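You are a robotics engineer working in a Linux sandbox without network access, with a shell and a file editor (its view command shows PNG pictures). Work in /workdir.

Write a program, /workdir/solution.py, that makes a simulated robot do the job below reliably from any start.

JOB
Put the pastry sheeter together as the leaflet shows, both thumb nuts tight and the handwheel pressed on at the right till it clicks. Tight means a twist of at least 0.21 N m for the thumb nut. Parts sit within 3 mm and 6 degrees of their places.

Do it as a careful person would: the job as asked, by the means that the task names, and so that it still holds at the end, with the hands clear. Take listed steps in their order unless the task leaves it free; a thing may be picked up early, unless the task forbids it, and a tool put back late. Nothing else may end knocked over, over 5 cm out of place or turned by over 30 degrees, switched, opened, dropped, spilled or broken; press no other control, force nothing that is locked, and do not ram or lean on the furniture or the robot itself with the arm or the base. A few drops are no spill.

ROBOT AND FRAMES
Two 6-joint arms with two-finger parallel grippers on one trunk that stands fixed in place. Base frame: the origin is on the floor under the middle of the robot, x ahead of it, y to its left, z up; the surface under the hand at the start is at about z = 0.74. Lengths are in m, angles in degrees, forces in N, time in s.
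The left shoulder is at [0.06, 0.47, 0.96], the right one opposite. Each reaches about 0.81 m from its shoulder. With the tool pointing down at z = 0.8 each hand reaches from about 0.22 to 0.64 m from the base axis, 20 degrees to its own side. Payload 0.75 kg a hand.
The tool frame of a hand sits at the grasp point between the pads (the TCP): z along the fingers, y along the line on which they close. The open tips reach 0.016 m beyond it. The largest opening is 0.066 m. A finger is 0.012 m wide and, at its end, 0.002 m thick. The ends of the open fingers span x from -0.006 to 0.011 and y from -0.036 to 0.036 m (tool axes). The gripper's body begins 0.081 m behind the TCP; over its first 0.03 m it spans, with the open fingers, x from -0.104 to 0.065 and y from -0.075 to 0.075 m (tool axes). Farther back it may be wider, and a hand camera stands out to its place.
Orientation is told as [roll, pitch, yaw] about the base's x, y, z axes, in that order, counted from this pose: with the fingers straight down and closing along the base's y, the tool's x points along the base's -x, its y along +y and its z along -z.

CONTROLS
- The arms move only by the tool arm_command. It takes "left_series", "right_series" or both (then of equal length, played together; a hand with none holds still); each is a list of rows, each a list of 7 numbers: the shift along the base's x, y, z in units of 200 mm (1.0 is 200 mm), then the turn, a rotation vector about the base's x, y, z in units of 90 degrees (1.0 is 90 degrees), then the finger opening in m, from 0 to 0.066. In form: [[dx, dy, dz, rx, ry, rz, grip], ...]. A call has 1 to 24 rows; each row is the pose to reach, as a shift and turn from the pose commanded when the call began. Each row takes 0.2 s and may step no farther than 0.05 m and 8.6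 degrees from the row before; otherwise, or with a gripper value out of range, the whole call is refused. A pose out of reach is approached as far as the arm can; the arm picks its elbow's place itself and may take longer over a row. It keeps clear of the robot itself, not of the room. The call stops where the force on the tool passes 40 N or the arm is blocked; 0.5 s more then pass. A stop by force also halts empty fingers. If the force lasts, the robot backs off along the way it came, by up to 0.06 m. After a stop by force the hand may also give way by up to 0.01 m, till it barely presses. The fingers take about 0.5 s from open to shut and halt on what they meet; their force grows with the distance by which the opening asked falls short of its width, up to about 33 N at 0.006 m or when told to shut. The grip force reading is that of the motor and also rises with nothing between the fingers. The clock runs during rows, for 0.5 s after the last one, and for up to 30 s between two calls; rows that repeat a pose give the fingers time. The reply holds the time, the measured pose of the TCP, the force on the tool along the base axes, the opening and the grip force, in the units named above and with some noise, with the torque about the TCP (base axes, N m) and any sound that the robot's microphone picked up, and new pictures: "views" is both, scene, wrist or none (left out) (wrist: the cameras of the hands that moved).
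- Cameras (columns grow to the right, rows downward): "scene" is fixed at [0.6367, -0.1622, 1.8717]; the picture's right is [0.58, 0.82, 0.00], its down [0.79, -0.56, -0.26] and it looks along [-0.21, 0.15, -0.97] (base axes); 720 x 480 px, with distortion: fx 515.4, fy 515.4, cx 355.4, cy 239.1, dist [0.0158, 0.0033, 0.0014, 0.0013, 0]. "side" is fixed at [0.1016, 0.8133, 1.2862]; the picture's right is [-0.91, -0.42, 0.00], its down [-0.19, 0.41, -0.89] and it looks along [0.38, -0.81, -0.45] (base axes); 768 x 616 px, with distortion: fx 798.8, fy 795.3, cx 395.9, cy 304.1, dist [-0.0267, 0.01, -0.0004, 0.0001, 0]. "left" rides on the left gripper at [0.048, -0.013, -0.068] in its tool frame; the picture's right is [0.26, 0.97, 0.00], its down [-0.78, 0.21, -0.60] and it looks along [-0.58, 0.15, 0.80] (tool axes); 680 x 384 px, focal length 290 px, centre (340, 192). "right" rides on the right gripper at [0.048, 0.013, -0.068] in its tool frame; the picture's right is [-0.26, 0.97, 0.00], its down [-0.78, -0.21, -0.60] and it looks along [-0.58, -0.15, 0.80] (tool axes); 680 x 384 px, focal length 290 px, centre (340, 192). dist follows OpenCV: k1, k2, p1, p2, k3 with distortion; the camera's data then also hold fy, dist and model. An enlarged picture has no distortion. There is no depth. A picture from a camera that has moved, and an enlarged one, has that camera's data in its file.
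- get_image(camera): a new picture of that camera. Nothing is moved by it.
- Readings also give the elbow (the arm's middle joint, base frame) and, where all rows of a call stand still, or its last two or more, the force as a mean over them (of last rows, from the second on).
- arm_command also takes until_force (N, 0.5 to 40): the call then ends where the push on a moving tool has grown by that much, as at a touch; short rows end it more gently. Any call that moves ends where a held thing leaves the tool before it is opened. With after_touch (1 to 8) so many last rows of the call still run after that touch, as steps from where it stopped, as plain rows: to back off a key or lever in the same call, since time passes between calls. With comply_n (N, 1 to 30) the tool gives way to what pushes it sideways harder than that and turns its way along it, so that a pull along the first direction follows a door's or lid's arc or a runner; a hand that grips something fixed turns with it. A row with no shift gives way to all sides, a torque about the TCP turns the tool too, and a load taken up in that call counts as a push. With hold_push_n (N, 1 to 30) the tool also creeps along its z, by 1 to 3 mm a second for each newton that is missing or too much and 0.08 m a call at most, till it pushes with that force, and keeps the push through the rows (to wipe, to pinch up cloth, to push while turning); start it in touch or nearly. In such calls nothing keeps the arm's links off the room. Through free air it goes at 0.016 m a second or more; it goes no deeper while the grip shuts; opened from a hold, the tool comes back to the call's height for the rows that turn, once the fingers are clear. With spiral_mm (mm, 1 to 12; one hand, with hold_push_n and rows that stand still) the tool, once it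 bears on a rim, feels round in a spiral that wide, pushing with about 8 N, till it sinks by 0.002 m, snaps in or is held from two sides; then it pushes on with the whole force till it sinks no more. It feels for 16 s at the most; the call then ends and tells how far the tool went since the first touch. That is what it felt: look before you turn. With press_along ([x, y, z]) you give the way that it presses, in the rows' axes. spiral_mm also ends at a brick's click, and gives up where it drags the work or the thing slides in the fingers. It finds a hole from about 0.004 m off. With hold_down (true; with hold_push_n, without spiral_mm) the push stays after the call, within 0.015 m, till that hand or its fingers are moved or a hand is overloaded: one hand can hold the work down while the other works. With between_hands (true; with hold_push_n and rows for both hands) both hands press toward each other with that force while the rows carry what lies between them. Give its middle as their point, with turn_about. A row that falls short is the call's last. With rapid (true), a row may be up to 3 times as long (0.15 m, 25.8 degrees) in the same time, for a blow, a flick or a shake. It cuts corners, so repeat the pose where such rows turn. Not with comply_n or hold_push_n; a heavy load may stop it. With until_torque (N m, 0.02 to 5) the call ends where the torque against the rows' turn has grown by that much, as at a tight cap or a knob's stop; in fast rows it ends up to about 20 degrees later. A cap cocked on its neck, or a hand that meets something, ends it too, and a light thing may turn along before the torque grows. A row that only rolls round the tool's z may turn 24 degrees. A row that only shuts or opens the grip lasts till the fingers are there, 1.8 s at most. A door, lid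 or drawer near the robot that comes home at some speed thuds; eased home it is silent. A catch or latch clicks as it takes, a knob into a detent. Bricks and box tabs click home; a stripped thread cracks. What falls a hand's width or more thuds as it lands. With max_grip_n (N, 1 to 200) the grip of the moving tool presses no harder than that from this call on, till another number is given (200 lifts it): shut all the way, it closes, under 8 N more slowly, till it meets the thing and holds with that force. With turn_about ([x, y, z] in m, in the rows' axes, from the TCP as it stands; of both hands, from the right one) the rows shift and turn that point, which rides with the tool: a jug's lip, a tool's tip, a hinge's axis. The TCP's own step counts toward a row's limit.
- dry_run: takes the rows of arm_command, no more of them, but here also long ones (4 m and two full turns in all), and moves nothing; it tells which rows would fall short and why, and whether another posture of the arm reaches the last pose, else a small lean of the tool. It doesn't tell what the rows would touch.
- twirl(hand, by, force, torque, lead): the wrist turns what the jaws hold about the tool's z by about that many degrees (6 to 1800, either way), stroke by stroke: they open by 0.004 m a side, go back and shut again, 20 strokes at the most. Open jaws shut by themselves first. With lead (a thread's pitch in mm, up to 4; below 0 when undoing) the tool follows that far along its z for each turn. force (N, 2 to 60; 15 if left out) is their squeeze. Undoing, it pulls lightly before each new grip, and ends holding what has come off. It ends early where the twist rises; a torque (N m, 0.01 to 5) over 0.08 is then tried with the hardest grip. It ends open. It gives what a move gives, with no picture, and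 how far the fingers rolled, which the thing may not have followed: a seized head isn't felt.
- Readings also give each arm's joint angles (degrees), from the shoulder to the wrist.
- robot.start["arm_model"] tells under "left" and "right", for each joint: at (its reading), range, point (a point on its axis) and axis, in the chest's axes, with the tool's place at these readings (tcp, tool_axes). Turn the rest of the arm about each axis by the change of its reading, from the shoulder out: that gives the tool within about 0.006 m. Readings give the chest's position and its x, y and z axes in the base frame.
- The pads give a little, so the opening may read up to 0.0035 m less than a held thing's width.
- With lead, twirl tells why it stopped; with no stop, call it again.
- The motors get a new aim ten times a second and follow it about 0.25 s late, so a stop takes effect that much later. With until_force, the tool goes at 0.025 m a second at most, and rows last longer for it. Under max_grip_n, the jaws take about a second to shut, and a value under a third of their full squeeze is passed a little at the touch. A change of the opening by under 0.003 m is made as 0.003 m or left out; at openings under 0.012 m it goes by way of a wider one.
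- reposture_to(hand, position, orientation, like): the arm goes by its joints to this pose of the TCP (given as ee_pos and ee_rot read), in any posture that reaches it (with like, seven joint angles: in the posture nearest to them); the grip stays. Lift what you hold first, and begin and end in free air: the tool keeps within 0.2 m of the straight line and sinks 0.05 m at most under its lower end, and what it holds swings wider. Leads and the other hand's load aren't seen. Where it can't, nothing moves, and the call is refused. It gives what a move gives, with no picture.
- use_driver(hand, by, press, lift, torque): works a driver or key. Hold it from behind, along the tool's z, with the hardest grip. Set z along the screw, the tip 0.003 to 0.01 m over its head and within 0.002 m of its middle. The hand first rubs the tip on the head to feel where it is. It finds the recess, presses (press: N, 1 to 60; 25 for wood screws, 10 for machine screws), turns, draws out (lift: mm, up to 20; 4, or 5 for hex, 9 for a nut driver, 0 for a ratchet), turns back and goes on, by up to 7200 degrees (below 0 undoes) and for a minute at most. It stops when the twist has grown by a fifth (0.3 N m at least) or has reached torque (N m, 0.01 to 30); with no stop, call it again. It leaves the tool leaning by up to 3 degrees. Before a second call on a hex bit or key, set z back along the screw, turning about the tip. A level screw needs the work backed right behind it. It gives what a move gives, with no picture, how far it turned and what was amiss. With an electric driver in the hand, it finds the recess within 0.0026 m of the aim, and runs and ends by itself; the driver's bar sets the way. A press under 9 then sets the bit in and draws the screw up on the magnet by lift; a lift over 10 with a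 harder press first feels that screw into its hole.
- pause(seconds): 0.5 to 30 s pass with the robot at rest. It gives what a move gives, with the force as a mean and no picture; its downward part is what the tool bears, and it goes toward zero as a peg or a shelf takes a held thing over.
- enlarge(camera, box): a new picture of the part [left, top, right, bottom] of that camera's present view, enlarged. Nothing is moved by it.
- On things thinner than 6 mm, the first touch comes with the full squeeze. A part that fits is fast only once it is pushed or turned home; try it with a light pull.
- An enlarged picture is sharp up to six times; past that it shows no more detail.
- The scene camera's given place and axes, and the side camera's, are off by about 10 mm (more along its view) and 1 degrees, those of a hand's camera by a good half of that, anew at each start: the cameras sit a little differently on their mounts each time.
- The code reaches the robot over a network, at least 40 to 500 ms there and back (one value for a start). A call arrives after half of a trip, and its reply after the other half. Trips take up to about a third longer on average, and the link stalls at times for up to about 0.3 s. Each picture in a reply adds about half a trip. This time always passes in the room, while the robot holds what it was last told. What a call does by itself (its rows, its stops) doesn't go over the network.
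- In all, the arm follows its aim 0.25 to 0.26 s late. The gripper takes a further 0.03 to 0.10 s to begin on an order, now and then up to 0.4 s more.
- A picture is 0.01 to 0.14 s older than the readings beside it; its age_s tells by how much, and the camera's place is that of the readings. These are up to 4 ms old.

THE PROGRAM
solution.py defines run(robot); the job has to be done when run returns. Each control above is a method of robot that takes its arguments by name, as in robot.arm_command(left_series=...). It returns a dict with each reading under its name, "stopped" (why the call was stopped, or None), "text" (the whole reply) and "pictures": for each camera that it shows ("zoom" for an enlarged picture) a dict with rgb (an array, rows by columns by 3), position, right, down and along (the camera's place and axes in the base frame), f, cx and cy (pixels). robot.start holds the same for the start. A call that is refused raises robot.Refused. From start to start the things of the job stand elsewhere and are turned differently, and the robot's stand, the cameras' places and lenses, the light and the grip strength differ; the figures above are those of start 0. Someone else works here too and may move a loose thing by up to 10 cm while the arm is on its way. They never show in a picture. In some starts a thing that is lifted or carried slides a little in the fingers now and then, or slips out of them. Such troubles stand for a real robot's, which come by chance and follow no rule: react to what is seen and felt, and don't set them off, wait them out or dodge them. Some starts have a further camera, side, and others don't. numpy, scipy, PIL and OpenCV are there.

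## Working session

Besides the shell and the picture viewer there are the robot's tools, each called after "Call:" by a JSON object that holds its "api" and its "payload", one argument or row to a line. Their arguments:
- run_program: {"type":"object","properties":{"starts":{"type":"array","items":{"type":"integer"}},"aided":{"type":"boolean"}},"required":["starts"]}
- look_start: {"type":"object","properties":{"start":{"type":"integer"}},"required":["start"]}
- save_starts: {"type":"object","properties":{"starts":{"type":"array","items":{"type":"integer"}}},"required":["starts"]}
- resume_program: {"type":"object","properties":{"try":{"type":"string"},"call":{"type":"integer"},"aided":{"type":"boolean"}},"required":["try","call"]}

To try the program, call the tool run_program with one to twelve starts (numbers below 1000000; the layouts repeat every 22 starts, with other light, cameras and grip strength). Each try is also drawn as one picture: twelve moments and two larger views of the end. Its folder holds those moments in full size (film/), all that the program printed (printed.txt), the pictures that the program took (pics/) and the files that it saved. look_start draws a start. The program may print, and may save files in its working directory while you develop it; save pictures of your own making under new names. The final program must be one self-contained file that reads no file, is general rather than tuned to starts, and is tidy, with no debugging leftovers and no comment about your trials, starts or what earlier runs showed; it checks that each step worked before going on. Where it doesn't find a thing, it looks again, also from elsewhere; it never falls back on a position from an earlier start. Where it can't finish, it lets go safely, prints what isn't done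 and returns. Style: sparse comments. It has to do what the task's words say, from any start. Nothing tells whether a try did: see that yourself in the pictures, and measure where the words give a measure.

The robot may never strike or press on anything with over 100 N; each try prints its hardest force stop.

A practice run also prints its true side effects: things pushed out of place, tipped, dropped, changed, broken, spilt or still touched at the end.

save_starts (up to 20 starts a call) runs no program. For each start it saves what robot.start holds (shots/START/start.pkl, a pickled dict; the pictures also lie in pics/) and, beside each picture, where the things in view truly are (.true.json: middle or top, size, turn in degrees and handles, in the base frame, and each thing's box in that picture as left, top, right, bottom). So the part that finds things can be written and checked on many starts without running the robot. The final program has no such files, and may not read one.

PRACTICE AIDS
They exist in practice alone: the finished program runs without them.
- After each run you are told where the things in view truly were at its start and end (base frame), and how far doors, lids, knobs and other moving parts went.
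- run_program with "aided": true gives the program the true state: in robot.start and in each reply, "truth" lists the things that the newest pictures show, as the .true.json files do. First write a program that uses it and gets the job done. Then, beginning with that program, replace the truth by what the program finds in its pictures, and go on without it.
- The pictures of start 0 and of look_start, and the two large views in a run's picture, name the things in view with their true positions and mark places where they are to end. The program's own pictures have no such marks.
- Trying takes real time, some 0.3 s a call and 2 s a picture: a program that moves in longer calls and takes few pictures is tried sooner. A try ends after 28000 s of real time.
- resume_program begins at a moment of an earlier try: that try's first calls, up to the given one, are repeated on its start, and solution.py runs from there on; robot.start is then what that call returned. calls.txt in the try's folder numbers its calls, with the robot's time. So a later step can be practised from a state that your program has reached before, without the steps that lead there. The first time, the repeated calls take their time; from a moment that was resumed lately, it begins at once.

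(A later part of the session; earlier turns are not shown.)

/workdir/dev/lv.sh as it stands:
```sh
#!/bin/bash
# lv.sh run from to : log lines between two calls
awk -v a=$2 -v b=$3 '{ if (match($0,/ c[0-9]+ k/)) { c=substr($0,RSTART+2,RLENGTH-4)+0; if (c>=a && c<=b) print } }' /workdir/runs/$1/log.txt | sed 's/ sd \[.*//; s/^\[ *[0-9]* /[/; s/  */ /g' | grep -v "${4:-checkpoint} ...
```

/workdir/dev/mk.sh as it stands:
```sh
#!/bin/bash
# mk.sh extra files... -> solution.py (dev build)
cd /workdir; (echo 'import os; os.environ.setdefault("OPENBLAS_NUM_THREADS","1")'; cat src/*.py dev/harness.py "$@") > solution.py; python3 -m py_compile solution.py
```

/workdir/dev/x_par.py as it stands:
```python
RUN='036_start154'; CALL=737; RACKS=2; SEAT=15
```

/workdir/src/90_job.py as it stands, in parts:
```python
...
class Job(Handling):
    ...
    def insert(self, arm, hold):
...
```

```bash
cd /workdir; dev/lv.sh 044_start154 700 900 'checkpoint\|sheeter\|pressing\|sight\|at grasp\|above\|overview' 170; echo "RUN='036_start154'; CALL=491; RACKS=4; SEAT=11" > dev/x_par.py; dev/mk.sh dev/x_par.py dev/x_rack.py; ls runs/036_start154/ck_491.pkl
```

```text
[c737 k0] TEST take right 29 0.8688631209226461
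[c740 k0] recheck handwheel 0.71 0.71 n 532 p=[-147.9 -190.7 38.7] r=[-0.3 0.4 0.1] by [-0.11 -0.76 0.44]
[c743 k1] shut 13.6 of 14.0 force 32.8 [-1.78 -0.75 -1.88 -0.09 0.19 -0.14]
[c746 k1] feel 0.75 n 506 slip 1 [ 0.04 0.07 0.79 -0.46 -0. -0.12] sway [0. 0. 0. 0. 0. 0.]
[c746 k2] plan handwheel aside: right g210 w14 cost 8.9 via 1 [0.7, 0.0] tilt [60] open 27 rel 0 p=[ 72.5 -353.7 38. ] r=[-31.3 18.1 116.8]
[c750 k2] feel 0.81 n 503 slip 1 [-0.21 -0.08 0.18 0.14 -0.1 0.05] sway [0. 0. 0. 0. 0. 0.]
[c752 k3] set down [ 1.88 1.67 0.3 0.05 -0.55 -0.04]
[c759 k4] confirm handwheel 0.16 0.00 n 382 p=[-148.5 -189.6 38.3] r=[2.2 0. 0.9]
[c760 k6] examine scene lying [ 54. -332. 8.] [('handwheel', 0.68)] p=[ 61.3 -327.8 37.4] r=[-91.1 50.6 92.9]
[c760 k6] TEST take right 8 1.331776581331997
[c763 k6] recheck handwheel 0.71 0.71 n 584 p=[ 60.3 -328.4 36.3] r=[-89.2 49.8 94. ] by [-0.94 -0.67 -1.14]
[c766 k7] shut 13.2 of 14.0 force 32.8 [-0.37 0.14 0.51 0.11 0.16 -0.06]
[c769 k7] feel 0.74 n 620 slip 1 [ 0.1 0.13 -0.52 -0.59 0.63 0.03] sway [0. 0. 0. 0. 0. 0.]
[c769 k8] plan handwheel aside: right g210 w14 cost 7.3 via 1 [0.2, 0.2] tilt [30] open 27 rel 0 p=[-130. -126.5 38. ] r=[ 0. 90. 0.]
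[c773 k8] feel 0.74 n 629 slip 1 [ 0.35 -0.1 0.07 0.19 0.29 0.1 ] sway [0. 0. 0. 0. 0. 0.]
[c776 k9] set down [ 1.37 -0.04 -1.19 0.3 -0.11 -0.2 ]
[c779 k9] TEST take right 17 1.4233389805446264
[c783 k9] recheck handwheel 0.71 0.71 n 502 p=[-131.9 -126.1 36.9] r=[ 0. 89.9 -0.2] by [-3.24 0.42 -1.04]
[c783 k10] plan handwheel: right g11 w14 cost 3.9 via 0 [0.0, 2.7] tilt [15, 60] open 27 rel 5 
[c786 k10] recheck handwheel 0.79 0.79 n 527 p=[-131.6 -126.5 36.3] r=[ 0. 91.4 -0.3] by [ 0.22 -0.38 -1.67]
[c789 k11] shut 13.4 of 14.0 force 32.4 [ 1.56 0.05 0.66 0.02 -0.21 -0.07]
[c792 k11] feel 0.75 n 545 slip 1 [-0.18 -0.32 0.09 0.12 0.15 -0.01] sway [0. 0. 0. 0. 0. 0.]
[c792 k12] TEST leave 0.276745770785821 p=[ 59.7 -307.5 45.7] r=[20.4 88.5 23.5] p=[ 52.9 -328.7 85.5] r=[ 2.7 160.5 40.6]
[c795 k12] feel 0.81 n 544 slip 1 [ 0.02 0.02 0.03 -0.05 0.01 -0.09] sway [0. 0. 0. 0. 0. 0.]
[c797 k13] set down [ 0.88 1.39 -1.56 0.51 -0.29 -0.17]
[c800 k13] == handwheel
[c805 k15] confirm handwheel 0.16 0.00 n 382 p=[-148.7 -189.8 38.3] r=[2. 0. 0.6]
[c806 k17] examine scene lying [ 34. -360. 8.] [('handwheel', 0.79)] p=[ 35.4 -359.2 18.3] r=[ 81.1 -24.6 6.7]
[c806 k17] plan handwheel: right g116 w22 cost 20.5 via 1 [0.5, 0.7, 0.0, 2.7] tilt [51, 60] open 35 rel 0 p=[ -53. -192.3 38. ] r=[139.3 37.3 -80.4]
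[c809 k17] recheck handwheel 0.82 0.82 n 412 p=[ 36.1 -360.2 20.1] r=[ 81.1 -24.5 6.7] by [ 0.69 -1.04 1.76]
[c813 k18] shut 20.5 of 22.0 force 32.7 [ 0.59 -0.56 -0.91 -0.18 -0.17 -0.14]
[c816 k18] feel 0.89 n 599 slip 1 [ 0.07 -0.19 0.26 0.14 0.25 0.05] sway [0. 0. 0. 0. 0. 0.]
[c816 k19] == handwheel
[c817 k20] plan handwheel: right g210 w22 cost 11.6 via 1 [0.7, 0.0, 2.7] tilt [60] open 35 rel 0 p=[ -53. -192.3 38. ] r=[139.3 37.3 -80.4]
[c821 k20] feel 0.88 n 618 slip 1 [ 0.97 -0.01 0.39 -0.05 0.42 -0.03] sway [0. 0. 0. 0. 0. 0.]
[c823 k21] set down [ 0.7 1.27 0.08 0.51 -0.24 -0.05]
[c826 k21] == handwheel
[c832 k23] confirm handwheel 0.16 0.00 n 382 p=[-148.9 -189.9 38.3] r=[2. 0. 0.3]
[c833 k25] examine scene lying [ -56. -190. 8.] [('handwheel', 0.7)] p=[ -47.1 -188.1 37.6] r=[ 111.7 28.9 -110.8]
[c836 k25] recheck handwheel 0.75 0.75 n 558 p=[ -48.4 -187.9 36.5] r=[ 111.8 28.3 -110.7] by [-1.25 0.25 -1.13]
[c836 k26] plan handwheel: right g15 w14 cost 3.9 via 0 [0.0, 2.7] tilt [16, 60] open 27 rel 5 
[c841 k26] recheck handwheel 0.77 0.77 n 515 p=[ -47.6 -189.1 36. ] r=[ 109.9 28.4 -112.2] by [ 0.72 -1.16 -1.62]
[c844 k27] shut 13.4 of 14.0 force 33.3 [ 1.16 -1.22 0.49 0.16 0.15 -0.41]
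[c847 k27] feel 0.79 n 551 slip 1 [-0.07 -0.6 -0.72 0.68 -0.6 0.44] sway [0. 0. 0. 0. 0. 0.]
[c847 k28] == handwheel
[c848 k29] plan handwheel: right g210 w14 cost 2.7 via 0 [2.7] tilt [59] open 27 rel 5 
[c852 k30] feel 0.77 n 540 slip 1 [ 0.02 0.05 0.18 -0.12 -0.03 -0.04] sway [0. 0. 0. 0. 0. 0.]
[c856 k31] peck [ 0.49 -10.54 -0. 0.22 -0.13 -0.33]
[c857 k31] down 0 [ 0.39 -6.01 0.11 0.22 -0.12 -0.42]
[c862 k32] inspect handwheel 0.79 n 581 [-0.83 -5.58 -1.66 5.25 -0. -1.09]
[c862 k33] == handwheel
[c870 k35] press [0. 3. 0.] torque [ 1.01 -0.2 -0.4 0.22 0.02 0. ] lead [ 0.45 -0.07 0.25 0.02 0.05 -0.18] off [ 2.37 0.43 1.12 0.13 -0.07 -0.26]
[c871 k35] press [0. 6. 0.] torque [ 2.03 -0.4 -0.8 0.44 0.03 0.01] lead [ 0.87 -0.09 0.07 0.07 -0. -0.03] off [ 2.27 0.07 1.11 0.22 -0.06 -0.31]
[c872 k35] press [0. 9. 0.] torque [ 3.04 -0.6 -1.21 0.67 0.05 0.01] lead [ 1.23 -0.15 0.03 0.22 0.02 -0.04] off [ 2.33 0.21 1.02 0.22 -0.06 -0.31]
[c873 k35] press [ 0. 12. 0.] torque [ 4.06 -0.8 -1.61 0.89 0.07 0.01] lead [ 1.58 -0.16 -0.03 0.49 0.05 -0.22] off [ 2.16 0.28 1.02 0.12 0.03 -0.26]
[c874 k35] press [ 0. 15. 0.] torque [ 5.07 -1.01 -2.02 1.11 0.08 0.01] lead [ 1.97 -0.19 -0.17 0.54 0.01 -0.12] off [ 2.13 0.19 1.11 0.21 0.04 -0.3 ]
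[c875 k35] press [ 0. 18. 0.] torque [ 6.08 -1.21 -2.42 1.33 0.1 0.02] lead [ 2.35 -0.2 -0.29 0.74 0.03 -0.43] off [ 1.91 0.06 1.01 0.09 0.33 -0.35]
[c876 k35] press [ 0. 21. 0.] torque [ 7.1 -1.41 -2.82 1.55 0.12 0.02] lead [ 2.69 -0.24 -0.34 0.95 0.03 -0.35] off [ 1.65 0.26 1.01 0.1 0.23 -0.25]
[c877 k35] ! arm_command None ['heard: snap']
[c877 k35] press [ 0. 24. 0.] torque [ 8.11 -1.61 -3.23 1.78 0.13 0.02] lead [ 2.94 -0.25 -0.47 0.81 0.14 -0.28] off [ 1.51 1.28 1.31 0.18 0.24 -0.4 ]
[c881 k37] inspect handwheel 0.83 n 574 [-0.08 -0.17 0.33 -0.01 -0. -0.01]
[c884 k39] inspect handwheel 0.72 n 1205 [-0.04 1.44 -0.26 0.07 0. 0.51]
[c885 k40] END cpu 29 rss 254
runs/036_start154/ck_491.pkl
```

Call:
{"api": "resume_program", "payload": {
  "try": "036_start154",
  "call": 491
}}

```text
start 154: the program ran to its end; ended at 1016 s after 81 calls; force stops 0; side effects: none; picture: runs/045_start154/film.png
truly, at the start (base frame, m): flour pan middle [0.354, -0.331, 0.763], turned -101.0 degrees; lower bearing middle [0.406, 0.236, 0.768], turned -177.0 degrees; lower bearing middle [0.351, 0.205, 0.768], turned -1.0 degrees; gap block middle [0.431, 0.154, 0.775], turned 113.0 degrees; gap block middle [0.521, 0.404, 0.775], turned -32.0 degrees; top block middle [0.497, 0.126, 0.768], turned -110.0 degrees; top block middle [0.426, 0.355, 0.768], turned 93.0 degrees; steel roller middle [0.563, 0.251, 0.777], turned -11.0 degrees; wooden roller middle [0.643, 0.244, 0.777], turned -11.0 degrees; dough table middle [0.439, -0.317, 0.766], turned -101.0 degrees; dough table middle [0.488, -0.439, 0.766], turned -102.0 degrees; finger guard middle [0.331, 0.011, 0.777], turned -101.0 degrees; bridge plate middle [0.482, 0.276, 0.777], turned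 -101.0 degrees; thumb nut middle [0.282, -0.285, 0.764], turned -101.0 degrees; thumb nut middle [0.354, -0.45, 0.749], turned 172.0 degrees; handwheel middle [0.314, -0.188, 0.793], turned -11.0 degrees
truly, at the end (base frame, m): flour pan middle [0.499, -0.022, 0.778], turned 79.0 degrees; lower bearing middle [0.515, 0.06, 0.808], turned -101.0 degrees; lower bearing middle [0.482, -0.107, 0.808], turned 79.0 degrees; gap block middle [0.482, -0.107, 0.842], turned 79.0 degrees; gap block middle [0.515, 0.061, 0.842], turned -101.0 degrees; top block middle [0.481, -0.107, 0.876], turned -101.0 degrees; top block middle [0.515, 0.06, 0.876], turned -101.0 degrees; steel roller middle [0.496, -0.033, 0.815], turned -11.0 degrees; wooden roller middle [0.498, -0.023, 0.856], turned -12.0 degrees; dough table middle [0.559, -0.035, 0.832], turned -101.0 degrees; dough table middle [0.438, -0.011, 0.832], turned 78.0 degrees; finger guard middle [0.331, 0.01, 0.777], turned -101.0 degrees; bridge plate middle [0.482, 0.276, 0.777], turned -101.0 degrees; thumb nut middle [0.282, -0.285, 0.764], turned -101.0 degrees; thumb nut middle [0.354, -0.45, 0.749], turned 172.0 degrees; handwheel middle [0.314, -0.188, 0.793], turned -11.0 degrees
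Giving up the finger guard has turned in the fingers
While standing back: there is no room to leave the finger guard.
While standing back: there is no room to leave the finger guard.
While standing back: there is no room to leave the finger guard.
```

```bash
cd /workdir; dev/lv.sh 045_start154 400 900 'checkpoint\|sheeter\|pressing\|at grasp\|overview' 150
```

```text
[c491 k0] TEST take left 28 1.086114248337371
[c497 k0] recheck finger guard 0.85 0.85 n 178 p=[-170.3 0.1 21.9] r=[-0.1 0.1 0.1] by [ 0.23 -0.16 0.57]
[c500 k1] shut 2.0 of 3.1 force 32.8 [-0.09 -2.26 0.72 0.07 -0.03 -0.22]
[c503 k1] feel 0.81 n 52 slip 1 [ 0.65 0.04 0.06 0.2 -0.03 0.25] sway [0. 0. 0. 0. 0. 0.]
[c503 k2] TEST leave 1.0563332353752999 p=[-170. 0. 22.5] r=[0. 0. 0.] p=[-169.7 -40.6 47.8] r=[ 119.2 -119.2 15.4]
[c506 k2] sight left wrong 0.6 score 0.65 n 113 [0.38 0.25 0.66 0.07 0.06 0.03]
[c508 k3] sight left wrong 0.7 score 0.77 n 144 [ 0.48 0.66 0.32 -0.01 0.14 -0.01]
[c511 k4] feel 0.81 n 51 slip 1 [ 0.05 0. 0.01 0.03 -0. 0.01] sway [0. 0. 0. 0. 0. 0.]
[c512 k5] above [ 2.44 0.98 19.44 -0.3 -0.4 -0.18]
[c513 k5] above [-0.38 0.17 17.84 -0.08 0.07 -0.12]
[c514 k5] peck [ 1.64 -2.34 13.25 -0.7 -0.48 -0.06]
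[c516 k5] feel 0.80 n 51 slip 1 [ 0.04 0.07 0.02 -0.13 -0.02 -0.11] sway [0. 0. 0. 0. 0. 0.]
[c518 k6] above [ 0. 0.47 19.53 -0.05 0.22 0.25]
[c519 k6] above [-2.2 0.5 18.89 0.15 0.21 -0.05]
[c520 k6] above [-1.05 1.91 18.83 -0.06 0.13 -0.23]
[c521 k6] peck [-1.01 0.28 13.15 -0.68 -0.23 0.07]
[c523 k6] feel 0.81 n 51 slip 1 [ 0.03 0.01 0. 0.02 -0. 0.03] sway [0. 0. 0. 0. 0. 0.]
[c525 k7] above [ 2.97 -2.62 21. -0.59 -0.55 -0.25]
[c527 k7] sight left wrong 0.6 score 0.67 n 126 [ 0.63 0.27 0.52 -0.01 0.13 -0.02]
[c527 k8] feel 0.81 n 51 slip 1 [ 0.01 -0. 0. 0.05 -0. -0. ] sway [0. 0. 0. 0. 0. 0.]
[c528 k9] above [-0.79 0.44 16.76 -0.05 0.14 0.22]
[c529 k9] peck [ 0.5 -2.04 9.34 -0.36 0.16 0.12]
[c531 k9] feel 0.72 n 44 slip 1 [ 0.06 0.04 0.03 -0.06 -0.03 -0.14] sway [0. 0. 0. 0. 0. 0.]
[c532 k10] set down [ 0.43 -1.8 0.16 -0.56 -0.11 0.14]
[c535 k10] TEST take right 22 0.9003104977571947
[c540 k10] recheck finger guard 0.85 0.85 n 214 p=[-170. -0.2 23.2] r=[ 0.1 -0.1 0. ] by [-0.39 1.64 0.75]
[c543 k11] shut 2.0 of 3.1 force 33.3 [-0.3 -0.46 -0.5 0.07 -0.05 0.2 ]
[c545 k11] feel 0.83 n 57 slip 1 [-1.49 0.2 -0. -0.24 0.12 -0.32] sway [0. 0. 0. 0. 0. 0.]
[c545 k12] TEST leave 1.47246525706103 p=[-170. 0. 22.5] r=[ 0. 0. 180.] p=[-169.9 40. 41. ] r=[-119.3 -119.1 -15.4]
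[c547 k12] sight right wrong 0.5 score 0.46 n 48 [ 0.29 0.03 0.95 -0.03 0.11 0.04]
[c549 k13] sight right wrong 0.5 score 0.51 n 57 [ 0.79 0.06 1.83 -0.03 0.23 0.01]
[c551 k14] feel 0.84 n 57 slip 1 [-0.07 -0. 0. 0.02 0. 0. ] sway [0. 0. 0. 0. 0. 0.]
[c552 k15] above [-1.59 0.21 18.7 -0.05 0.2 -0.13]
[c553 k15] above [-0.6 -0.41 17.82 -0.24 0. 0.02]
[c554 k15] above [-0.99 -0.09 18.51 -0.04 0.3 0.09]
[c555 k15] peck [-0.48 1.03 10. 0.36 0.11 -0.09]
[c556 k15] feel 0.86 n 75 slip 1 [ 0.26 -0.05 -2.93 0.06 -3.49 0.05] sway [0. 0. 0. 0. 0. 0.]
[c558 k16] above [-0.63 -1.5 17.21 -0.42 0.15 0.07]
[c559 k16] peck [-0.01 0.58 8.55 0.08 0.06 -0.09]
[c560 k16] feel 0.89 n 109 slip 1 [ 0.74 -0.07 -3.97 0.09 -4.78 0.08] sway [0. 0. 0. 0. 0. 0.]
[c563 k17] feel 0.90 n 115 slip 1 [-0.01 -0.01 -0.01 -0.01 -0. 0. ] sway [0. 0. 0. 0. 0. 0.]
[c565 k18] feel 0.90 n 115 slip 1 [-0.01 -0.01 -0. -0.02 0.01 -0. ] sway [0. 0. 0. 0. 0. 0.]
[c572 k19] END cpu 11 rss 218
```

```bash
cd /workdir; python - <<'E'
import sys; sys.path.insert(0,'/workdir/dev'); from ed import sub
sub('85', "for T in kind.racked if goal]", "for T in kind.racked]")
E
cp -r src src_bak_046; dev/mk.sh dev/x_go.py; cat dev/x_go.py
```

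```text
run = harness(run)
```

Call:
{"api": "run_program", "payload": {
  "starts": [1210,1213,1214,1215,1216,1217,1218,1219,1220,1224,1225,1231]
}}

```text
start 1210: the program ran to its end; ended at 1648 s after 755 calls; force stops 0; side effects: none; picture: runs/046_start1210/film.png
truly, at the start (base frame, m): flour pan middle [0.354, -0.331, 0.763], turned -101.0 degrees; lower bearing middle [0.407, 0.236, 0.768], turned -177.0 degrees; lower bearing middle [0.351, 0.204, 0.768], turned -1.0 degrees; gap block middle [0.431, 0.154, 0.775], turned 113.0 degrees; gap block middle [0.521, 0.404, 0.775], turned -32.0 degrees; top block middle [0.498, 0.126, 0.768], turned -110.0 degrees; top block middle [0.426, 0.355, 0.768], turned 93.0 degrees; steel roller middle [0.563, 0.251, 0.777], turned -11.0 degrees; wooden roller middle [0.643, 0.243, 0.777], turned -11.0 degrees; dough table middle [0.439, -0.317, 0.766], turned -101.0 degrees; dough table middle [0.487, -0.439, 0.766], turned -102.0 degrees; finger guard middle [0.331, 0.011, 0.777], turned -101.0 degrees; bridge plate middle [0.482, 0.276, 0.777], turned -101.0 degrees; thumb nut middle [0.282, -0.286, 0.764], turned -101.0 degrees; thumb nut middle [0.354, -0.45, 0.749], turned 172.0 degrees; handwheel middle [0.314, -0.188, 0.793], turned -11.0 degrees
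truly, at the end (base frame, m): flour pan middle [0.498, -0.023, 0.778], turned 78.0 degrees; lower bearing middle [0.515, 0.061, 0.808], turned -101.0 degrees; lower bearing middle [0.482, -0.106, 0.808], turned 79.0 degrees; gap block middle [0.482, -0.106, 0.842], turned -101.0 degrees; gap block middle [0.515, 0.061, 0.842], turned 79.0 degrees; top block middle [0.481, -0.106, 0.876], turned -101.0 degrees; top block middle [0.515, 0.061, 0.876], turned -101.0 degrees; steel roller middle [0.498, -0.03, 0.815], turned -11.0 degrees; wooden roller middle [0.499, -0.023, 0.856], turned -11.0 degrees; dough table middle [0.559, -0.036, 0.832], turned -102.0 degrees; dough table middle [0.437, -0.01, 0.832], turned 79.0 degrees; finger guard middle [0.462, -0.017, 0.871], turned -101.0 degrees; bridge plate middle [0.499, -0.023, 0.904], turned -101.0 degrees; thumb nut middle [0.494, 0.064, 0.905], turned 115.0 degrees; thumb nut middle [0.502, -0.11, 0.905], turned -108.0 degrees; handwheel middle [0.475, -0.143, 0.815], turned -11.0 degrees
The left thumb nut holds 0.51 N m.
The right thumb nut holds 0.47 N m.
The handwheel has clicked.
The sheeter is put together.

start 1213: the program ran to its end; ended at 1698 s after 865 calls; force stops 0; side effects: none; picture: runs/046_start1213/film.png
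truly, at the start (base frame, m): flour pan middle [0.376, -0.429, 0.763], turned -98.0 degrees; lower bearing middle [0.44, 0.055, 0.768], turned -121.0 degrees; lower bearing middle [0.37, 0.138, 0.768], turned -1.0 degrees; gap block middle [0.307, -0.019, 0.775], turned 143.0 degrees; gap block middle [0.381, 0.383, 0.757], turned -1.0 degrees; top block middle [0.478, 0.366, 0.757], turned -14.0 degrees; top block middle [0.357, 0.037, 0.768], turned -98.0 degrees; steel roller middle [0.545, 0.165, 0.777], turned -8.0 degrees; wooden roller middle [0.626, 0.163, 0.777], turned -8.0 degrees; dough table middle [0.459, -0.41, 0.766], turned -98.0 degrees; dough table middle [0.579, -0.457, 0.766], turned 41.0 degrees; finger guard middle [0.33, -0.09, 0.777], turned -98.0 degrees; bridge plate middle [0.463, 0.185, 0.777], turned -98.0 degrees; thumb nut middle [0.275, -0.42, 0.764], turned -73.0 degrees; thumb nut middle [0.361, -0.544, 0.749], turned -147.0 degrees; handwheel middle [0.326, -0.29, 0.793], turned -8.0 degrees
truly, at the end (base frame, m): flour pan middle [0.498, -0.113, 0.778], turned 82.0 degrees; lower bearing middle [0.487, -0.197, 0.808], turned 82.0 degrees; lower bearing middle [0.509, -0.028, 0.808], turned -98.0 degrees; gap block middle [0.487, -0.197, 0.842], turned 82.0 degrees; gap block middle [0.51, -0.028, 0.842], turned -98.0 degrees; top block middle [0.51, -0.028, 0.876], turned -98.0 degrees; top block middle [0.487, -0.197, 0.876], turned 82.0 degrees; steel roller middle [0.498, -0.119, 0.815], turned 172.0 degrees; wooden roller middle [0.499, -0.112, 0.856], turned 172.0 degrees; dough table middle [0.56, -0.12, 0.832], turned 83.0 degrees; dough table middle [0.437, -0.104, 0.832], turned 83.0 degrees; finger guard middle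 [0.462, -0.108, 0.871], turned -98.0 degrees; bridge plate middle [0.499, -0.112, 0.904], turned -98.0 degrees; thumb nut middle [0.489, -0.025, 0.905], turned 129.0 degrees; thumb nut middle [0.508, -0.199, 0.905], turned 107.0 degrees; handwheel middle [0.482, -0.234, 0.815], turned -8.0 degrees
The left thumb nut holds 0.48 N m.
The right thumb nut holds 0.52 N m.
The handwheel has clicked.
The sheeter is put together.

start 1214: the program ran to its end; ended at 1595 s after 818 calls; force stops 0; side effects: none; picture: runs/046_start1214/film.png
truly, at the start (base frame, m): flour pan middle [0.425, -0.469, 0.763], turned -82.0 degrees; lower bearing middle [0.275, 0.265, 0.768], turned -55.0 degrees; lower bearing middle [0.367, 0.319, 0.75], turned 44.0 degrees; gap block middle [0.235, 0.207, 0.775], turned 168.0 degrees; gap block middle [0.363, 0.015, 0.775], turned 75.0 degrees; top block middle [0.27, 0.028, 0.768], turned -82.0 degrees; top block middle [0.257, -0.036, 0.768], turned -6.0 degrees; steel roller middle [0.424, 0.149, 0.777], turned 8.0 degrees; wooden roller middle [0.501, 0.169, 0.777], turned 8.0 degrees; dough table middle [0.499, -0.428, 0.766], turned -82.0 degrees; dough table middle [0.588, -0.415, 0.766], turned -82.0 degrees; finger guard middle [0.287, -0.156, 0.777], turned -82.0 degrees; bridge plate middle [0.339, 0.145, 0.777], turned -82.0 degrees; thumb nut middle [0.315, -0.471, 0.764], turned 127.0 degrees; thumb nut middle [0.307, -0.531, 0.764], turned -61.0 degrees; handwheel middle [0.338, -0.349, 0.793], turned 8.0 degrees
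truly, at the end (base frame, m): flour pan middle [0.456, -0.131, 0.778], turned 98.0 degrees; lower bearing middle [0.468, -0.215, 0.808], turned 98.0 degrees; lower bearing middle [0.443, -0.046, 0.808], turned 98.0 degrees; gap block middle [0.443, -0.046, 0.842], turned -82.0 degrees; gap block middle [0.467, -0.215, 0.842], turned -82.0 degrees; top block middle [0.443, -0.047, 0.876], turned -82.0 degrees; top block middle [0.468, -0.215, 0.876], turned -82.0 degrees; steel roller middle [0.456, -0.138, 0.815], turned 8.0 degrees; wooden roller middle [0.455, -0.131, 0.856], turned 8.0 degrees; dough table middle [0.394, -0.14, 0.832], turned 99.0 degrees; dough table middle [0.517, -0.122, 0.832], turned -82.0 degrees; finger guard middle [0.421, -0.136, 0.871], turned 98.0 degrees; bridge plate middle [0.455, -0.131, 0.904], turned -81.0 degrees; thumb nut middle [0.422, -0.05, 0.905], turned -43.0 degrees; thumb nut middle [0.489, -0.212, 0.905], turned 163.0 degrees; handwheel middle [0.472, -0.252, 0.815], turned 8.0 degrees
The left thumb nut holds 0.41 N m.
The right thumb nut holds 0.51 N m.
The handwheel has clicked.
The sheeter is put together.

start 1215: the program ran to its end; ended at 1685 s after 836 calls; force stops 0; side effects: none; picture: runs/046_start1215/film.png
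truly, at the start (base frame, m): flour pan middle [0.437, -0.337, 0.763], turned -83.0 degrees; lower bearing middle [0.306, 0.211, 0.768], turned 102.0 degrees; lower bearing middle [0.328, 0.431, 0.76], turned 171.0 degrees; gap block middle [0.239, 0.205, 0.775], turned 119.0 degrees; gap block middle [0.226, 0.296, 0.775], turned -142.0 degrees; top block middle [0.305, 0.154, 0.768], turned 62.0 degrees; top block middle [0.287, 0.36, 0.768], turned -77.0 degrees; steel roller middle [0.446, 0.281, 0.777], turned 7.0 degrees; wooden roller middle [0.525, 0.3, 0.777], turned 7.0 degrees; dough table middle [0.512, -0.297, 0.766], turned -83.0 degrees; dough table middle [0.663, -0.318, 0.765], turned -148.0 degrees; finger guard middle [0.305, -0.021, 0.777], turned -83.0 degrees; bridge plate middle [0.362, 0.279, 0.777], turned -83.0 degrees; thumb nut middle [0.354, -0.317, 0.764], turned -83.0 degrees; thumb nut middle [0.356, -0.44, 0.764], turned -87.0 degrees; handwheel middle [0.353, -0.215, 0.793], turned 7.0 degrees
truly, at the end (base frame, m): flour pan middle [0.474, 0.001, 0.778], turned 97.0 degrees; lower bearing middle [0.484, -0.084, 0.808], turned 97.0 degrees; lower bearing middle [0.462, 0.085, 0.808], turned 97.0 degrees; gap block middle [0.485, -0.084, 0.842], turned -83.0 degrees; gap block middle [0.463, 0.086, 0.842], turned 97.0 degrees; top block middle [0.484, -0.083, 0.876], turned -83.0 degrees; top block middle [0.462, 0.085, 0.876], turned 97.0 degrees; steel roller middle [0.474, -0.006, 0.815], turned 7.0 degrees; wooden roller middle [0.474, 0.0, 0.856], turned 7.0 degrees; dough table middle [0.534, 0.009, 0.832], turned 98.0 degrees; dough table middle [0.412, -0.007, 0.832], turned -82.0 degrees; finger guard middle [0.437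, -0.004, 0.871], turned -82.0 degrees; bridge plate middle [0.473, 0.0, 0.904], turned 97.0 degrees; thumb nut middle [0.442, 0.082, 0.905], turned -163.0 degrees; thumb nut middle [0.505, -0.081, 0.905], turned 49.0 degrees; handwheel middle [0.489, -0.12, 0.815], turned 8.0 degrees
The left thumb nut holds 0.45 N m.
The right thumb nut holds 0.41 N m.
The handwheel has clicked.
The sheeter is put together.

start 1216: the program ran to its end; ended at 1527 s after 836 calls; force stops 0; side effects: none; picture: runs/046_start1216/film.png
truly, at the start (base frame, m): flour pan middle [0.401, -0.339, 0.763], turned -86.0 degrees; lower bearing middle [0.229, 0.272, 0.768], turned 1.0 degrees; lower bearing middle [0.232, 0.199, 0.768], turned -80.0 degrees; gap block middle [0.355, 0.132, 0.775], turned 153.0 degrees; gap block middle [0.3, 0.202, 0.775], turned -63.0 degrees; top block middle [0.247, -0.001, 0.768], turned 120.0 degrees; top block middle [0.243, 0.106, 0.768], turned 174.0 degrees; steel roller middle [0.444, 0.277, 0.777], turned 4.0 degrees; wooden roller middle [0.523, 0.292, 0.777], turned 4.0 degrees; dough table middle [0.479, -0.303, 0.766], turned -86.0 degrees; dough table middle [0.597, -0.349, 0.766], turned -75.0 degrees; finger guard middle [0.287, -0.017, 0.777], turned -86.0 degrees; bridge plate middle [0.359, 0.279, 0.777], turned -86.0 degrees; thumb nut middle [0.322, -0.331, 0.765], turned 36.0 degrees; thumb nut middle [0.293, -0.442, 0.764], turned 39.0 degrees; handwheel middle [0.324, -0.213, 0.793], turned 4.0 degrees
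truly, at the end (base frame, m): flour pan middle [0.455, -0.004, 0.778], turned -85.0 degrees; lower bearing middle [0.463, -0.088, 0.808], turned -85.0 degrees; lower bearing middle [0.449, 0.081, 0.808], turned 95.0 degrees; gap block middle [0.463, -0.089, 0.842], turned 95.0 degrees; gap block middle [0.449, 0.081, 0.842], turned -85.0 degrees; top block middle [0.463, -0.088, 0.876], turned 95.0 degrees; top block middle [0.449, 0.081, 0.876], turned -85.0 degrees; steel roller middle [0.457, -0.011, 0.815], turned 5.0 degrees; wooden roller middle [0.456, -0.004, 0.856], turned 5.0 degrees; dough table middle [0.518, 0.002, 0.832], turned 95.0 degrees; dough table middle [0.394, -0.008, 0.832], turned 95.0 degrees; finger guard middle [0.42, -0.006, 0.871], turned -85.0 degrees; bridge plate middle [0.455, -0.004, 0.904], turned 95.0 degrees; thumb nut middle [0.428, 0.079, 0.905], turned 158.0 degrees; thumb nut middle [0.484, -0.087, 0.905], turned -147.0 degrees; handwheel middle [0.466, -0.125, 0.815], turned 5.0 degrees
The left thumb nut holds 0.45 N m.
The right thumb nut holds 0.41 N m.
The handwheel has clicked.
The sheeter is put together.

start 1217: the program ran to its end; ended at 1715 s after 791 calls; force stops 0; side effects: none; picture: runs/046_start1217/film.png
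truly, at the start (base frame, m): flour pan middle [0.375, -0.377, 0.763], turned -88.0 degrees; lower bearing middle [0.339, 0.1, 0.768], turned -59.0 degrees; lower bearing middle [0.287, 0.327, 0.768], turned 3.0 degrees; gap block middle [0.373, 0.437, 0.757], turned -149.0 degrees; gap block middle [0.228, 0.211, 0.775], turned -24.0 degrees; top block middle [0.264, 0.079, 0.768], turned -94.0 degrees; top block middle [0.444, 0.089, 0.768], turned 128.0 degrees; steel roller middle [0.445, 0.237, 0.777], turned 2.0 degrees; wooden roller middle [0.525, 0.248, 0.777], turned 2.0 degrees; dough table middle [0.46, -0.366, 0.766], turned 93.0 degrees; dough table middle [0.607, -0.397, 0.765], turned -151.0 degrees; finger guard middle [0.275, -0.05, 0.777], turned -88.0 degrees; bridge plate middle [0.361, 0.242, 0.777], turned -88.0 degrees; thumb nut middle [0.252, -0.339, 0.764], turned 165.0 degrees; thumb nut middle [0.275, -0.414, 0.764], turned 38.0 degrees; handwheel middle [0.303, -0.248, 0.793], turned 2.0 degrees
truly, at the end (base frame, m): flour pan middle [0.445, -0.044, 0.778], turned 92.0 degrees; lower bearing middle [0.448, -0.13, 0.808], turned -88.0 degrees; lower bearing middle [0.443, 0.04, 0.808], turned -88.0 degrees; gap block middle [0.442, 0.04, 0.842], turned 92.0 degrees; gap block middle [0.448, -0.13, 0.842], turned 92.0 degrees; top block middle [0.448, -0.13, 0.876], turned -88.0 degrees; top block middle [0.442, 0.04, 0.876], turned -88.0 degrees; steel roller middle [0.446, -0.052, 0.815], turned 2.0 degrees; wooden roller middle [0.446, -0.045, 0.856], turned 2.0 degrees; dough table middle [0.507, -0.042, 0.832], turned -88.0 degrees; dough table middle [0.383, -0.046, 0.832], turned -88.0 degrees; finger guard middle [0.41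, -0.046, 0.871], turned -88.0 degrees; bridge plate middle [0.445, -0.045, 0.904], turned 92.0 degrees; thumb nut middle [0.421, 0.039, 0.905], turned -13.0 degrees; thumb nut middle [0.469, -0.129, 0.905], turned 152.0 degrees; handwheel middle [0.45, -0.167, 0.815], turned 2.0 degrees
The left thumb nut holds 0.44 N m.
The right thumb nut holds 0.48 N m.
The handwheel has clicked.
The sheeter is put together.

start 1218: the program ran to its end; ended at 1911 s after 937 calls; force stops 0; side effects: none; picture: runs/046_start1218/film.png
truly, at the start (base frame, m): flour pan middle [0.441, -0.336, 0.763], turned -92.0 degrees; lower bearing middle [0.54, 0.442, 0.75], turned 42.0 degrees; lower bearing middle [0.361, 0.174, 0.768], turned -24.0 degrees; gap block middle [0.379, 0.395, 0.775], turned -66.0 degrees; gap block middle [0.356, 0.282, 0.775], turned -155.0 degrees; top block middle [0.47, 0.132, 0.768], turned -157.0 degrees; top block middle [0.325, 0.086, 0.768], turned 143.0 degrees; steel roller middle [0.548, 0.273, 0.777], turned -2.0 degrees; wooden roller middle [0.628, 0.279, 0.777], turned -2.0 degrees; dough table middle [0.522, -0.308, 0.766], turned -92.0 degrees; dough table middle [0.64, -0.371, 0.766], turned -117.0 degrees; finger guard middle [0.36, -0.004, 0.777], turned -92.0 degrees; bridge plate middle [0.464, 0.283, 0.777], turned -92.0 degrees; thumb nut middle [0.362, -0.304, 0.764], turned -92.0 degrees; thumb nut middle [0.358, -0.429, 0.764], turned 31.0 degrees; handwheel middle [0.377, -0.203, 0.793], turned -2.0 degrees
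truly, at the end (base frame, m): flour pan middle [0.53, -0.01, 0.778], turned -92.0 degrees; lower bearing middle [0.528, -0.093, 0.808], turned 88.0 degrees; lower bearing middle [0.533, 0.077, 0.808], turned -92.0 degrees; gap block middle [0.533, 0.077, 0.842], turned 88.0 degrees; gap block middle [0.528, -0.094, 0.842], turned -92.0 degrees; top block middle [0.532, 0.077, 0.876], turned -92.0 degrees; top block middle [0.527, -0.094, 0.876], turned 88.0 degrees; steel roller middle [0.531, -0.016, 0.815], turned -2.0 degrees; wooden roller middle [0.531, -0.009, 0.856], turned -2.0 degrees; dough table middle [0.593, -0.011, 0.832], turned -92.0 degrees; dough table middle [0.468, -0.007, 0.832], turned -92.0 degrees; finger guard middle [0.494, -0.008, 0.871], turned -91.0 degrees; bridge plate middle [0.53, -0.009, 0.904], turned -92.0 degrees; thumb nut middle [0.512, 0.077, 0.905], turned 153.0 degrees; thumb nut middle [0.549, -0.094, 0.905], turned 150.0 degrees; handwheel middle [0.527, -0.131, 0.815], turned -2.0 degrees
The left thumb nut holds 0.48 N m.
The right thumb nut holds 0.37 N m.
The handwheel has clicked.
The sheeter is put together.

start 1219: the program ran to its end; ended at 1794 s after 761 calls; force stops 0; side effects: none; picture: runs/046_start1219/film.png
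truly, at the start (base frame, m): flour pan middle [0.454, -0.321, 0.763], turned -87.0 degrees; lower bearing middle [0.365, 0.174, 0.768], turned -61.0 degrees; lower bearing middle [0.441, 0.474, 0.75], turned 149.0 degrees; gap block middle [0.333, 0.404, 0.775], turned 108.0 degrees; gap block middle [0.441, 0.164, 0.775], turned -4.0 degrees; top block middle [0.506, 0.153, 0.768], turned 61.0 degrees; top block middle [0.367, 0.295, 0.768], turned 156.0 degrees; steel roller middle [0.511, 0.295, 0.777], turned 3.0 degrees; wooden roller middle [0.591, 0.308, 0.777], turned 3.0 degrees; dough table middle [0.533, -0.286, 0.766], turned -87.0 degrees; dough table middle [0.689, -0.348, 0.764], turned 6.0 degrees; finger guard middle [0.347, 0.004, 0.777], turned -87.0 degrees; bridge plate middle [0.427, 0.299, 0.777], turned -87.0 degrees; thumb nut middle [0.467, -0.205, 0.764], turned -104.0 degrees; thumb nut middle [0.335, -0.301, 0.764], turned -124.0 degrees; handwheel middle [0.38, -0.193, 0.793], turned 3.0 degrees
truly, at the end (base frame, m): flour pan middle [0.517, 0.013, 0.778], turned -87.0 degrees; lower bearing middle [0.522, -0.072, 0.808], turned -87.0 degrees; lower bearing middle [0.513, 0.099, 0.808], turned -87.0 degrees; gap block middle [0.512, 0.099, 0.842], turned -87.0 degrees; gap block middle [0.522, -0.072, 0.842], turned 93.0 degrees; top block middle [0.521, -0.072, 0.876], turned 93.0 degrees; top block middle [0.513, 0.099, 0.876], turned 93.0 degrees; steel roller middle [0.518, 0.006, 0.815], turned 3.0 degrees; wooden roller middle [0.517, 0.014, 0.856], turned 3.0 degrees; dough table middle [0.579, 0.016, 0.832], turned 93.0 degrees; dough table middle [0.455, 0.01, 0.832], turned 93.0 degrees; finger guard middle [0.481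, 0.01, 0.871], turned -87.0 degrees; bridge plate middle [0.518, 0.013, 0.904], turned 93.0 degrees; thumb nut middle [0.492, 0.097, 0.905], turned -174.0 degrees; thumb nut middle [0.543, -0.07, 0.905], turned -16.0 degrees; handwheel middle [0.524, -0.109, 0.815], turned 3.0 degrees
The left thumb nut holds 0.48 N m.
The right thumb nut holds 0.45 N m.
The handwheel has clicked.
The sheeter is put together.

start 1220: the program ran to its end; ended at 1490 s after 785 calls; force stops 0; side effects: none; picture: runs/046_start1220/film.png
truly, at the start (base frame, m): flour pan middle [0.424, -0.282, 0.763], turned -84.0 degrees; lower bearing middle [0.375, 0.199, 0.768], turned 153.0 degrees; lower bearing middle [0.234, 0.44, 0.768], turned 50.0 degrees; gap block middle [0.299, 0.489, 0.76], turned 0.0 degrees; gap block middle [0.305, 0.286, 0.775], turned -81.0 degrees; top block middle [0.324, 0.163, 0.768], turned -21.0 degrees; top block middle [0.232, 0.385, 0.768], turned -37.0 degrees; steel roller middle [0.453, 0.335, 0.777], turned 6.0 degrees; wooden roller middle [0.532, 0.352, 0.777], turned 6.0 degrees; dough table middle [0.501, -0.244, 0.766], turned -84.0 degrees; dough table middle [0.637, -0.267, 0.766], turned -26.0 degrees; finger guard middle [0.302, 0.038, 0.777], turned -84.0 degrees; bridge plate middle [0.368, 0.336, 0.777], turned -84.0 degrees; thumb nut middle [0.307, -0.227, 0.764], turned 65.0 degrees; thumb nut middle [0.309, -0.323, 0.764], turned 144.0 degrees; handwheel middle [0.343, -0.158, 0.793], turned 6.0 degrees
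truly, at the end (base frame, m): flour pan middle [0.47, 0.053, 0.778], turned -84.0 degrees; lower bearing middle [0.48, -0.03, 0.808], turned -84.0 degrees; lower bearing middle [0.463, 0.139, 0.808], turned 96.0 degrees; gap block middle [0.463, 0.139, 0.842], turned 96.0 degrees; gap block middle [0.48, -0.03, 0.842], turned 96.0 degrees; top block middle [0.48, -0.03, 0.876], turned -84.0 degrees; top block middle [0.462, 0.139, 0.876], turned 96.0 degrees; steel roller middle [0.472, 0.048, 0.815], turned 6.0 degrees; wooden roller middle [0.471, 0.055, 0.856], turned 6.0 degrees; dough table middle [0.533, 0.06, 0.832], turned 96.0 degrees; dough table middle [0.409, 0.049, 0.832], turned -85.0 degrees; finger guard middle [0.436, 0.051, 0.871], turned -84.0 degrees; bridge plate middle [0.472, 0.054, 0.904], turned 96.0 degrees; thumb nut middle [0.442, 0.137, 0.905], turned -61.0 degrees; thumb nut middle [0.5, -0.028, 0.905], turned -113.0 degrees; handwheel middle [0.483, -0.067, 0.815], turned 6.0 degrees
The left thumb nut holds 0.45 N m.
The right thumb nut holds 0.39 N m.
The handwheel has clicked.
The sheeter is put together.

start 1224: the program ran to its end; ended at 1723 s after 878 calls; force stops 0; side effects: none; picture: runs/046_start1224/film.png
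truly, at the start (base frame, m): flour pan middle [0.316, -0.557, 0.763], turned 72.0 degrees; lower bearing middle [0.396, 0.2, 0.768], turned 135.0 degrees; lower bearing middle [0.467, -0.04, 0.768], turned 142.0 degrees; gap block middle [0.424, -0.022, 0.775], turned 75.0 degrees; gap block middle [0.586, 0.197, 0.775], turned 86.0 degrees; top block middle [0.365, 0.078, 0.768], turned 88.0 degrees; top block middle [0.469, 0.268, 0.757], turned 173.0 degrees; steel roller middle [0.567, 0.061, 0.777], turned -14.0 degrees; wooden roller middle [0.647, 0.051, 0.777], turned -14.0 degrees; dough table middle [0.462, -0.432, 0.766], turned -111.0 degrees; dough table middle [0.512, -0.603, 0.766], turned 80.0 degrees; finger guard middle [0.327, -0.17, 0.777], turned -104.0 degrees; bridge plate middle [0.487, 0.089, 0.777], turned -104.0 degrees; thumb nut middle [0.256, -0.52, 0.764], turned 16.0 degrees; thumb nut middle [0.186, -0.63, 0.749], turned -134.0 degrees; handwheel middle [0.302, -0.369, 0.793], turned -13.0 degrees
truly, at the end (base frame, m): flour pan middle [0.492, -0.21, 0.778], turned -104.0 degrees; lower bearing middle [0.512, -0.127, 0.808], turned 77.0 degrees; lower bearing middle [0.472, -0.293, 0.808], turned 77.0 degrees; gap block middle [0.472, -0.293, 0.842], turned -103.0 degrees; gap block middle [0.512, -0.127, 0.842], turned -103.0 degrees; top block middle [0.512, -0.127, 0.876], turned 77.0 degrees; top block middle [0.472, -0.293, 0.876], turned 77.0 degrees; steel roller middle [0.49, -0.217, 0.815], turned -13.0 degrees; wooden roller middle [0.492, -0.21, 0.856], turned -14.0 degrees; dough table middle [0.552, -0.225, 0.832], turned -103.0 degrees; dough table middle [0.432, -0.195, 0.832], turned -104.0 degrees; finger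 guard middle [0.457, -0.201, 0.871], turned -103.0 degrees; bridge plate middle [0.492, -0.209, 0.904], turned -103.0 degrees; thumb nut middle [0.491, -0.122, 0.905], turned 136.0 degrees; thumb nut middle [0.493, -0.297, 0.905], turned 5.0 degrees; handwheel middle [0.464, -0.329, 0.815], turned -13.0 degrees
The left thumb nut holds 0.44 N m.
The right thumb nut holds 0.44 N m.
The handwheel has clicked.
The sheeter is put together.

start 1225: the program ran to its end; ended at 1720 s after 930 calls; force stops 0; side effects: none; picture: runs/046_start1225/film.png
truly, at the start (base frame, m): flour pan middle [0.426, -0.442, 0.763], turned -89.0 degrees; lower bearing middle [0.255, 0.325, 0.768], turned 119.0 degrees; lower bearing middle [0.35, 0.075, 0.768], turned 6.0 degrees; gap block middle [0.315, 0.161, 0.775], turned -146.0 degrees; gap block middle [0.611, 0.278, 0.76], turned 11.0 degrees; top block middle [0.251, 0.244, 0.768], turned 163.0 degrees; top block middle [0.473, 0.389, 0.75], turned -132.0 degrees; steel roller middle [0.471, 0.213, 0.777], turned 3.0 degrees; wooden roller middle [0.551, 0.226, 0.777], turned 3.0 degrees; dough table middle [0.495, -0.31, 0.766], turned -1.0 degrees; dough table middle [0.58, -0.466, 0.766], turned 101.0 degrees; finger guard middle [0.307, -0.078, 0.777], turned -87.0 degrees; bridge plate middle [0.386, 0.217, 0.777], turned -87.0 degrees; thumb nut middle [0.329, -0.349, 0.764], turned -142.0 degrees; thumb nut middle [0.316, -0.494, 0.764], turned -66.0 degrees; handwheel middle [0.339, -0.275, 0.793], turned 3.0 degrees
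truly, at the end (base frame, m): flour pan middle [0.477, -0.073, 0.778], turned -88.0 degrees; lower bearing middle [0.474, 0.012, 0.808], turned -88.0 degrees; lower bearing middle [0.481, -0.158, 0.808], turned -88.0 degrees; gap block middle [0.481, -0.158, 0.842], turned 92.0 degrees; gap block middle [0.474, 0.012, 0.842], turned 92.0 degrees; top block middle [0.474, 0.012, 0.876], turned -88.0 degrees; top block middle [0.481, -0.158, 0.876], turned 92.0 degrees; steel roller middle [0.477, -0.08, 0.815], turned 2.0 degrees; wooden roller middle [0.478, -0.073, 0.856], turned 2.0 degrees; dough table middle [0.539, -0.07, 0.832], turned -87.0 degrees; dough table middle [0.415, -0.075, 0.832], turned -88.0 degrees; finger guard middle [0.442, -0.073, 0.871], turned -88.0 degrees; bridge plate middle [0.477, -0.073, 0.904], turned -87.0 degrees; thumb nut middle [0.453, 0.011, 0.905], turned 117.0 degrees; thumb nut middle [0.501, -0.157, 0.905], turned 126.0 degrees; handwheel middle [0.482, -0.195, 0.815], turned 2.0 degrees
The left thumb nut holds 0.36 N m.
The right thumb nut holds 0.41 N m.
The handwheel has clicked.
The sheeter is put together.

start 1231: the program ran to its end; ended at 1637 s after 792 calls; force stops 0; side effects: none; picture: runs/046_start1231/film.png
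truly, at the start (base frame, m): flour pan middle [0.398, -0.546, 0.762], turned -127.0 degrees; lower bearing middle [0.489, 0.311, 0.768], turned 130.0 degrees; lower bearing middle [0.348, 0.009, 0.768], turned -57.0 degrees; gap block middle [0.379, 0.366, 0.757], turned -28.0 degrees; gap block middle [0.317, -0.149, 0.775], turned 47.0 degrees; top block middle [0.414, 0.007, 0.768], turned 133.0 degrees; top block middle [0.356, 0.118, 0.768], turned 152.0 degrees; steel roller middle [0.551, 0.162, 0.777], turned -3.0 degrees; wooden roller middle [0.632, 0.166, 0.777], turned -3.0 degrees; dough table middle [0.51, -0.418, 0.766], turned -93.0 degrees; dough table middle [0.657, -0.451, 0.759], turned -84.0 degrees; finger guard middle [0.357, -0.11, 0.777], turned -93.0 degrees; bridge plate middle [0.468, 0.175, 0.777], turned -93.0 degrees; thumb nut middle [0.315, -0.383, 0.764], turned 97.0 degrees; thumb nut middle [0.311, -0.478, 0.764], turned -100.0 degrees; handwheel middle [0.368, -0.309, 0.793], turned -3.0 degrees
truly, at the end (base frame, m): flour pan middle [0.526, -0.119, 0.778], turned 87.0 degrees; lower bearing middle [0.531, -0.034, 0.808], turned -93.0 degrees; lower bearing middle [0.521, -0.204, 0.808], turned -93.0 degrees; gap block middle [0.532, -0.034, 0.842], turned -93.0 degrees; gap block middle [0.522, -0.204, 0.842], turned 87.0 degrees; top block middle [0.522, -0.204, 0.876], turned 87.0 degrees; top block middle [0.531, -0.034, 0.876], turned 87.0 degrees; steel roller middle [0.526, -0.126, 0.815], turned -3.0 degrees; wooden roller middle [0.527, -0.119, 0.856], turned 177.0 degrees; dough table middle [0.589, -0.122, 0.832], turned 87.0 degrees; dough table middle [0.465, -0.115, 0.832], turned -93.0 degrees; finger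 guard middle [0.491, -0.117, 0.871], turned -93.0 degrees; bridge plate middle [0.526, -0.119, 0.904], turned -93.0 degrees; thumb nut middle [0.51, -0.033, 0.905], turned -8.0 degrees; thumb nut middle [0.543, -0.205, 0.905], turned 92.0 degrees; handwheel middle [0.52, -0.241, 0.815], turned -3.0 degrees
The left thumb nut holds 0.41 N m.
The right thumb nut holds 0.43 N m.
The handwheel has clicked.
The sheeter is put together.
```

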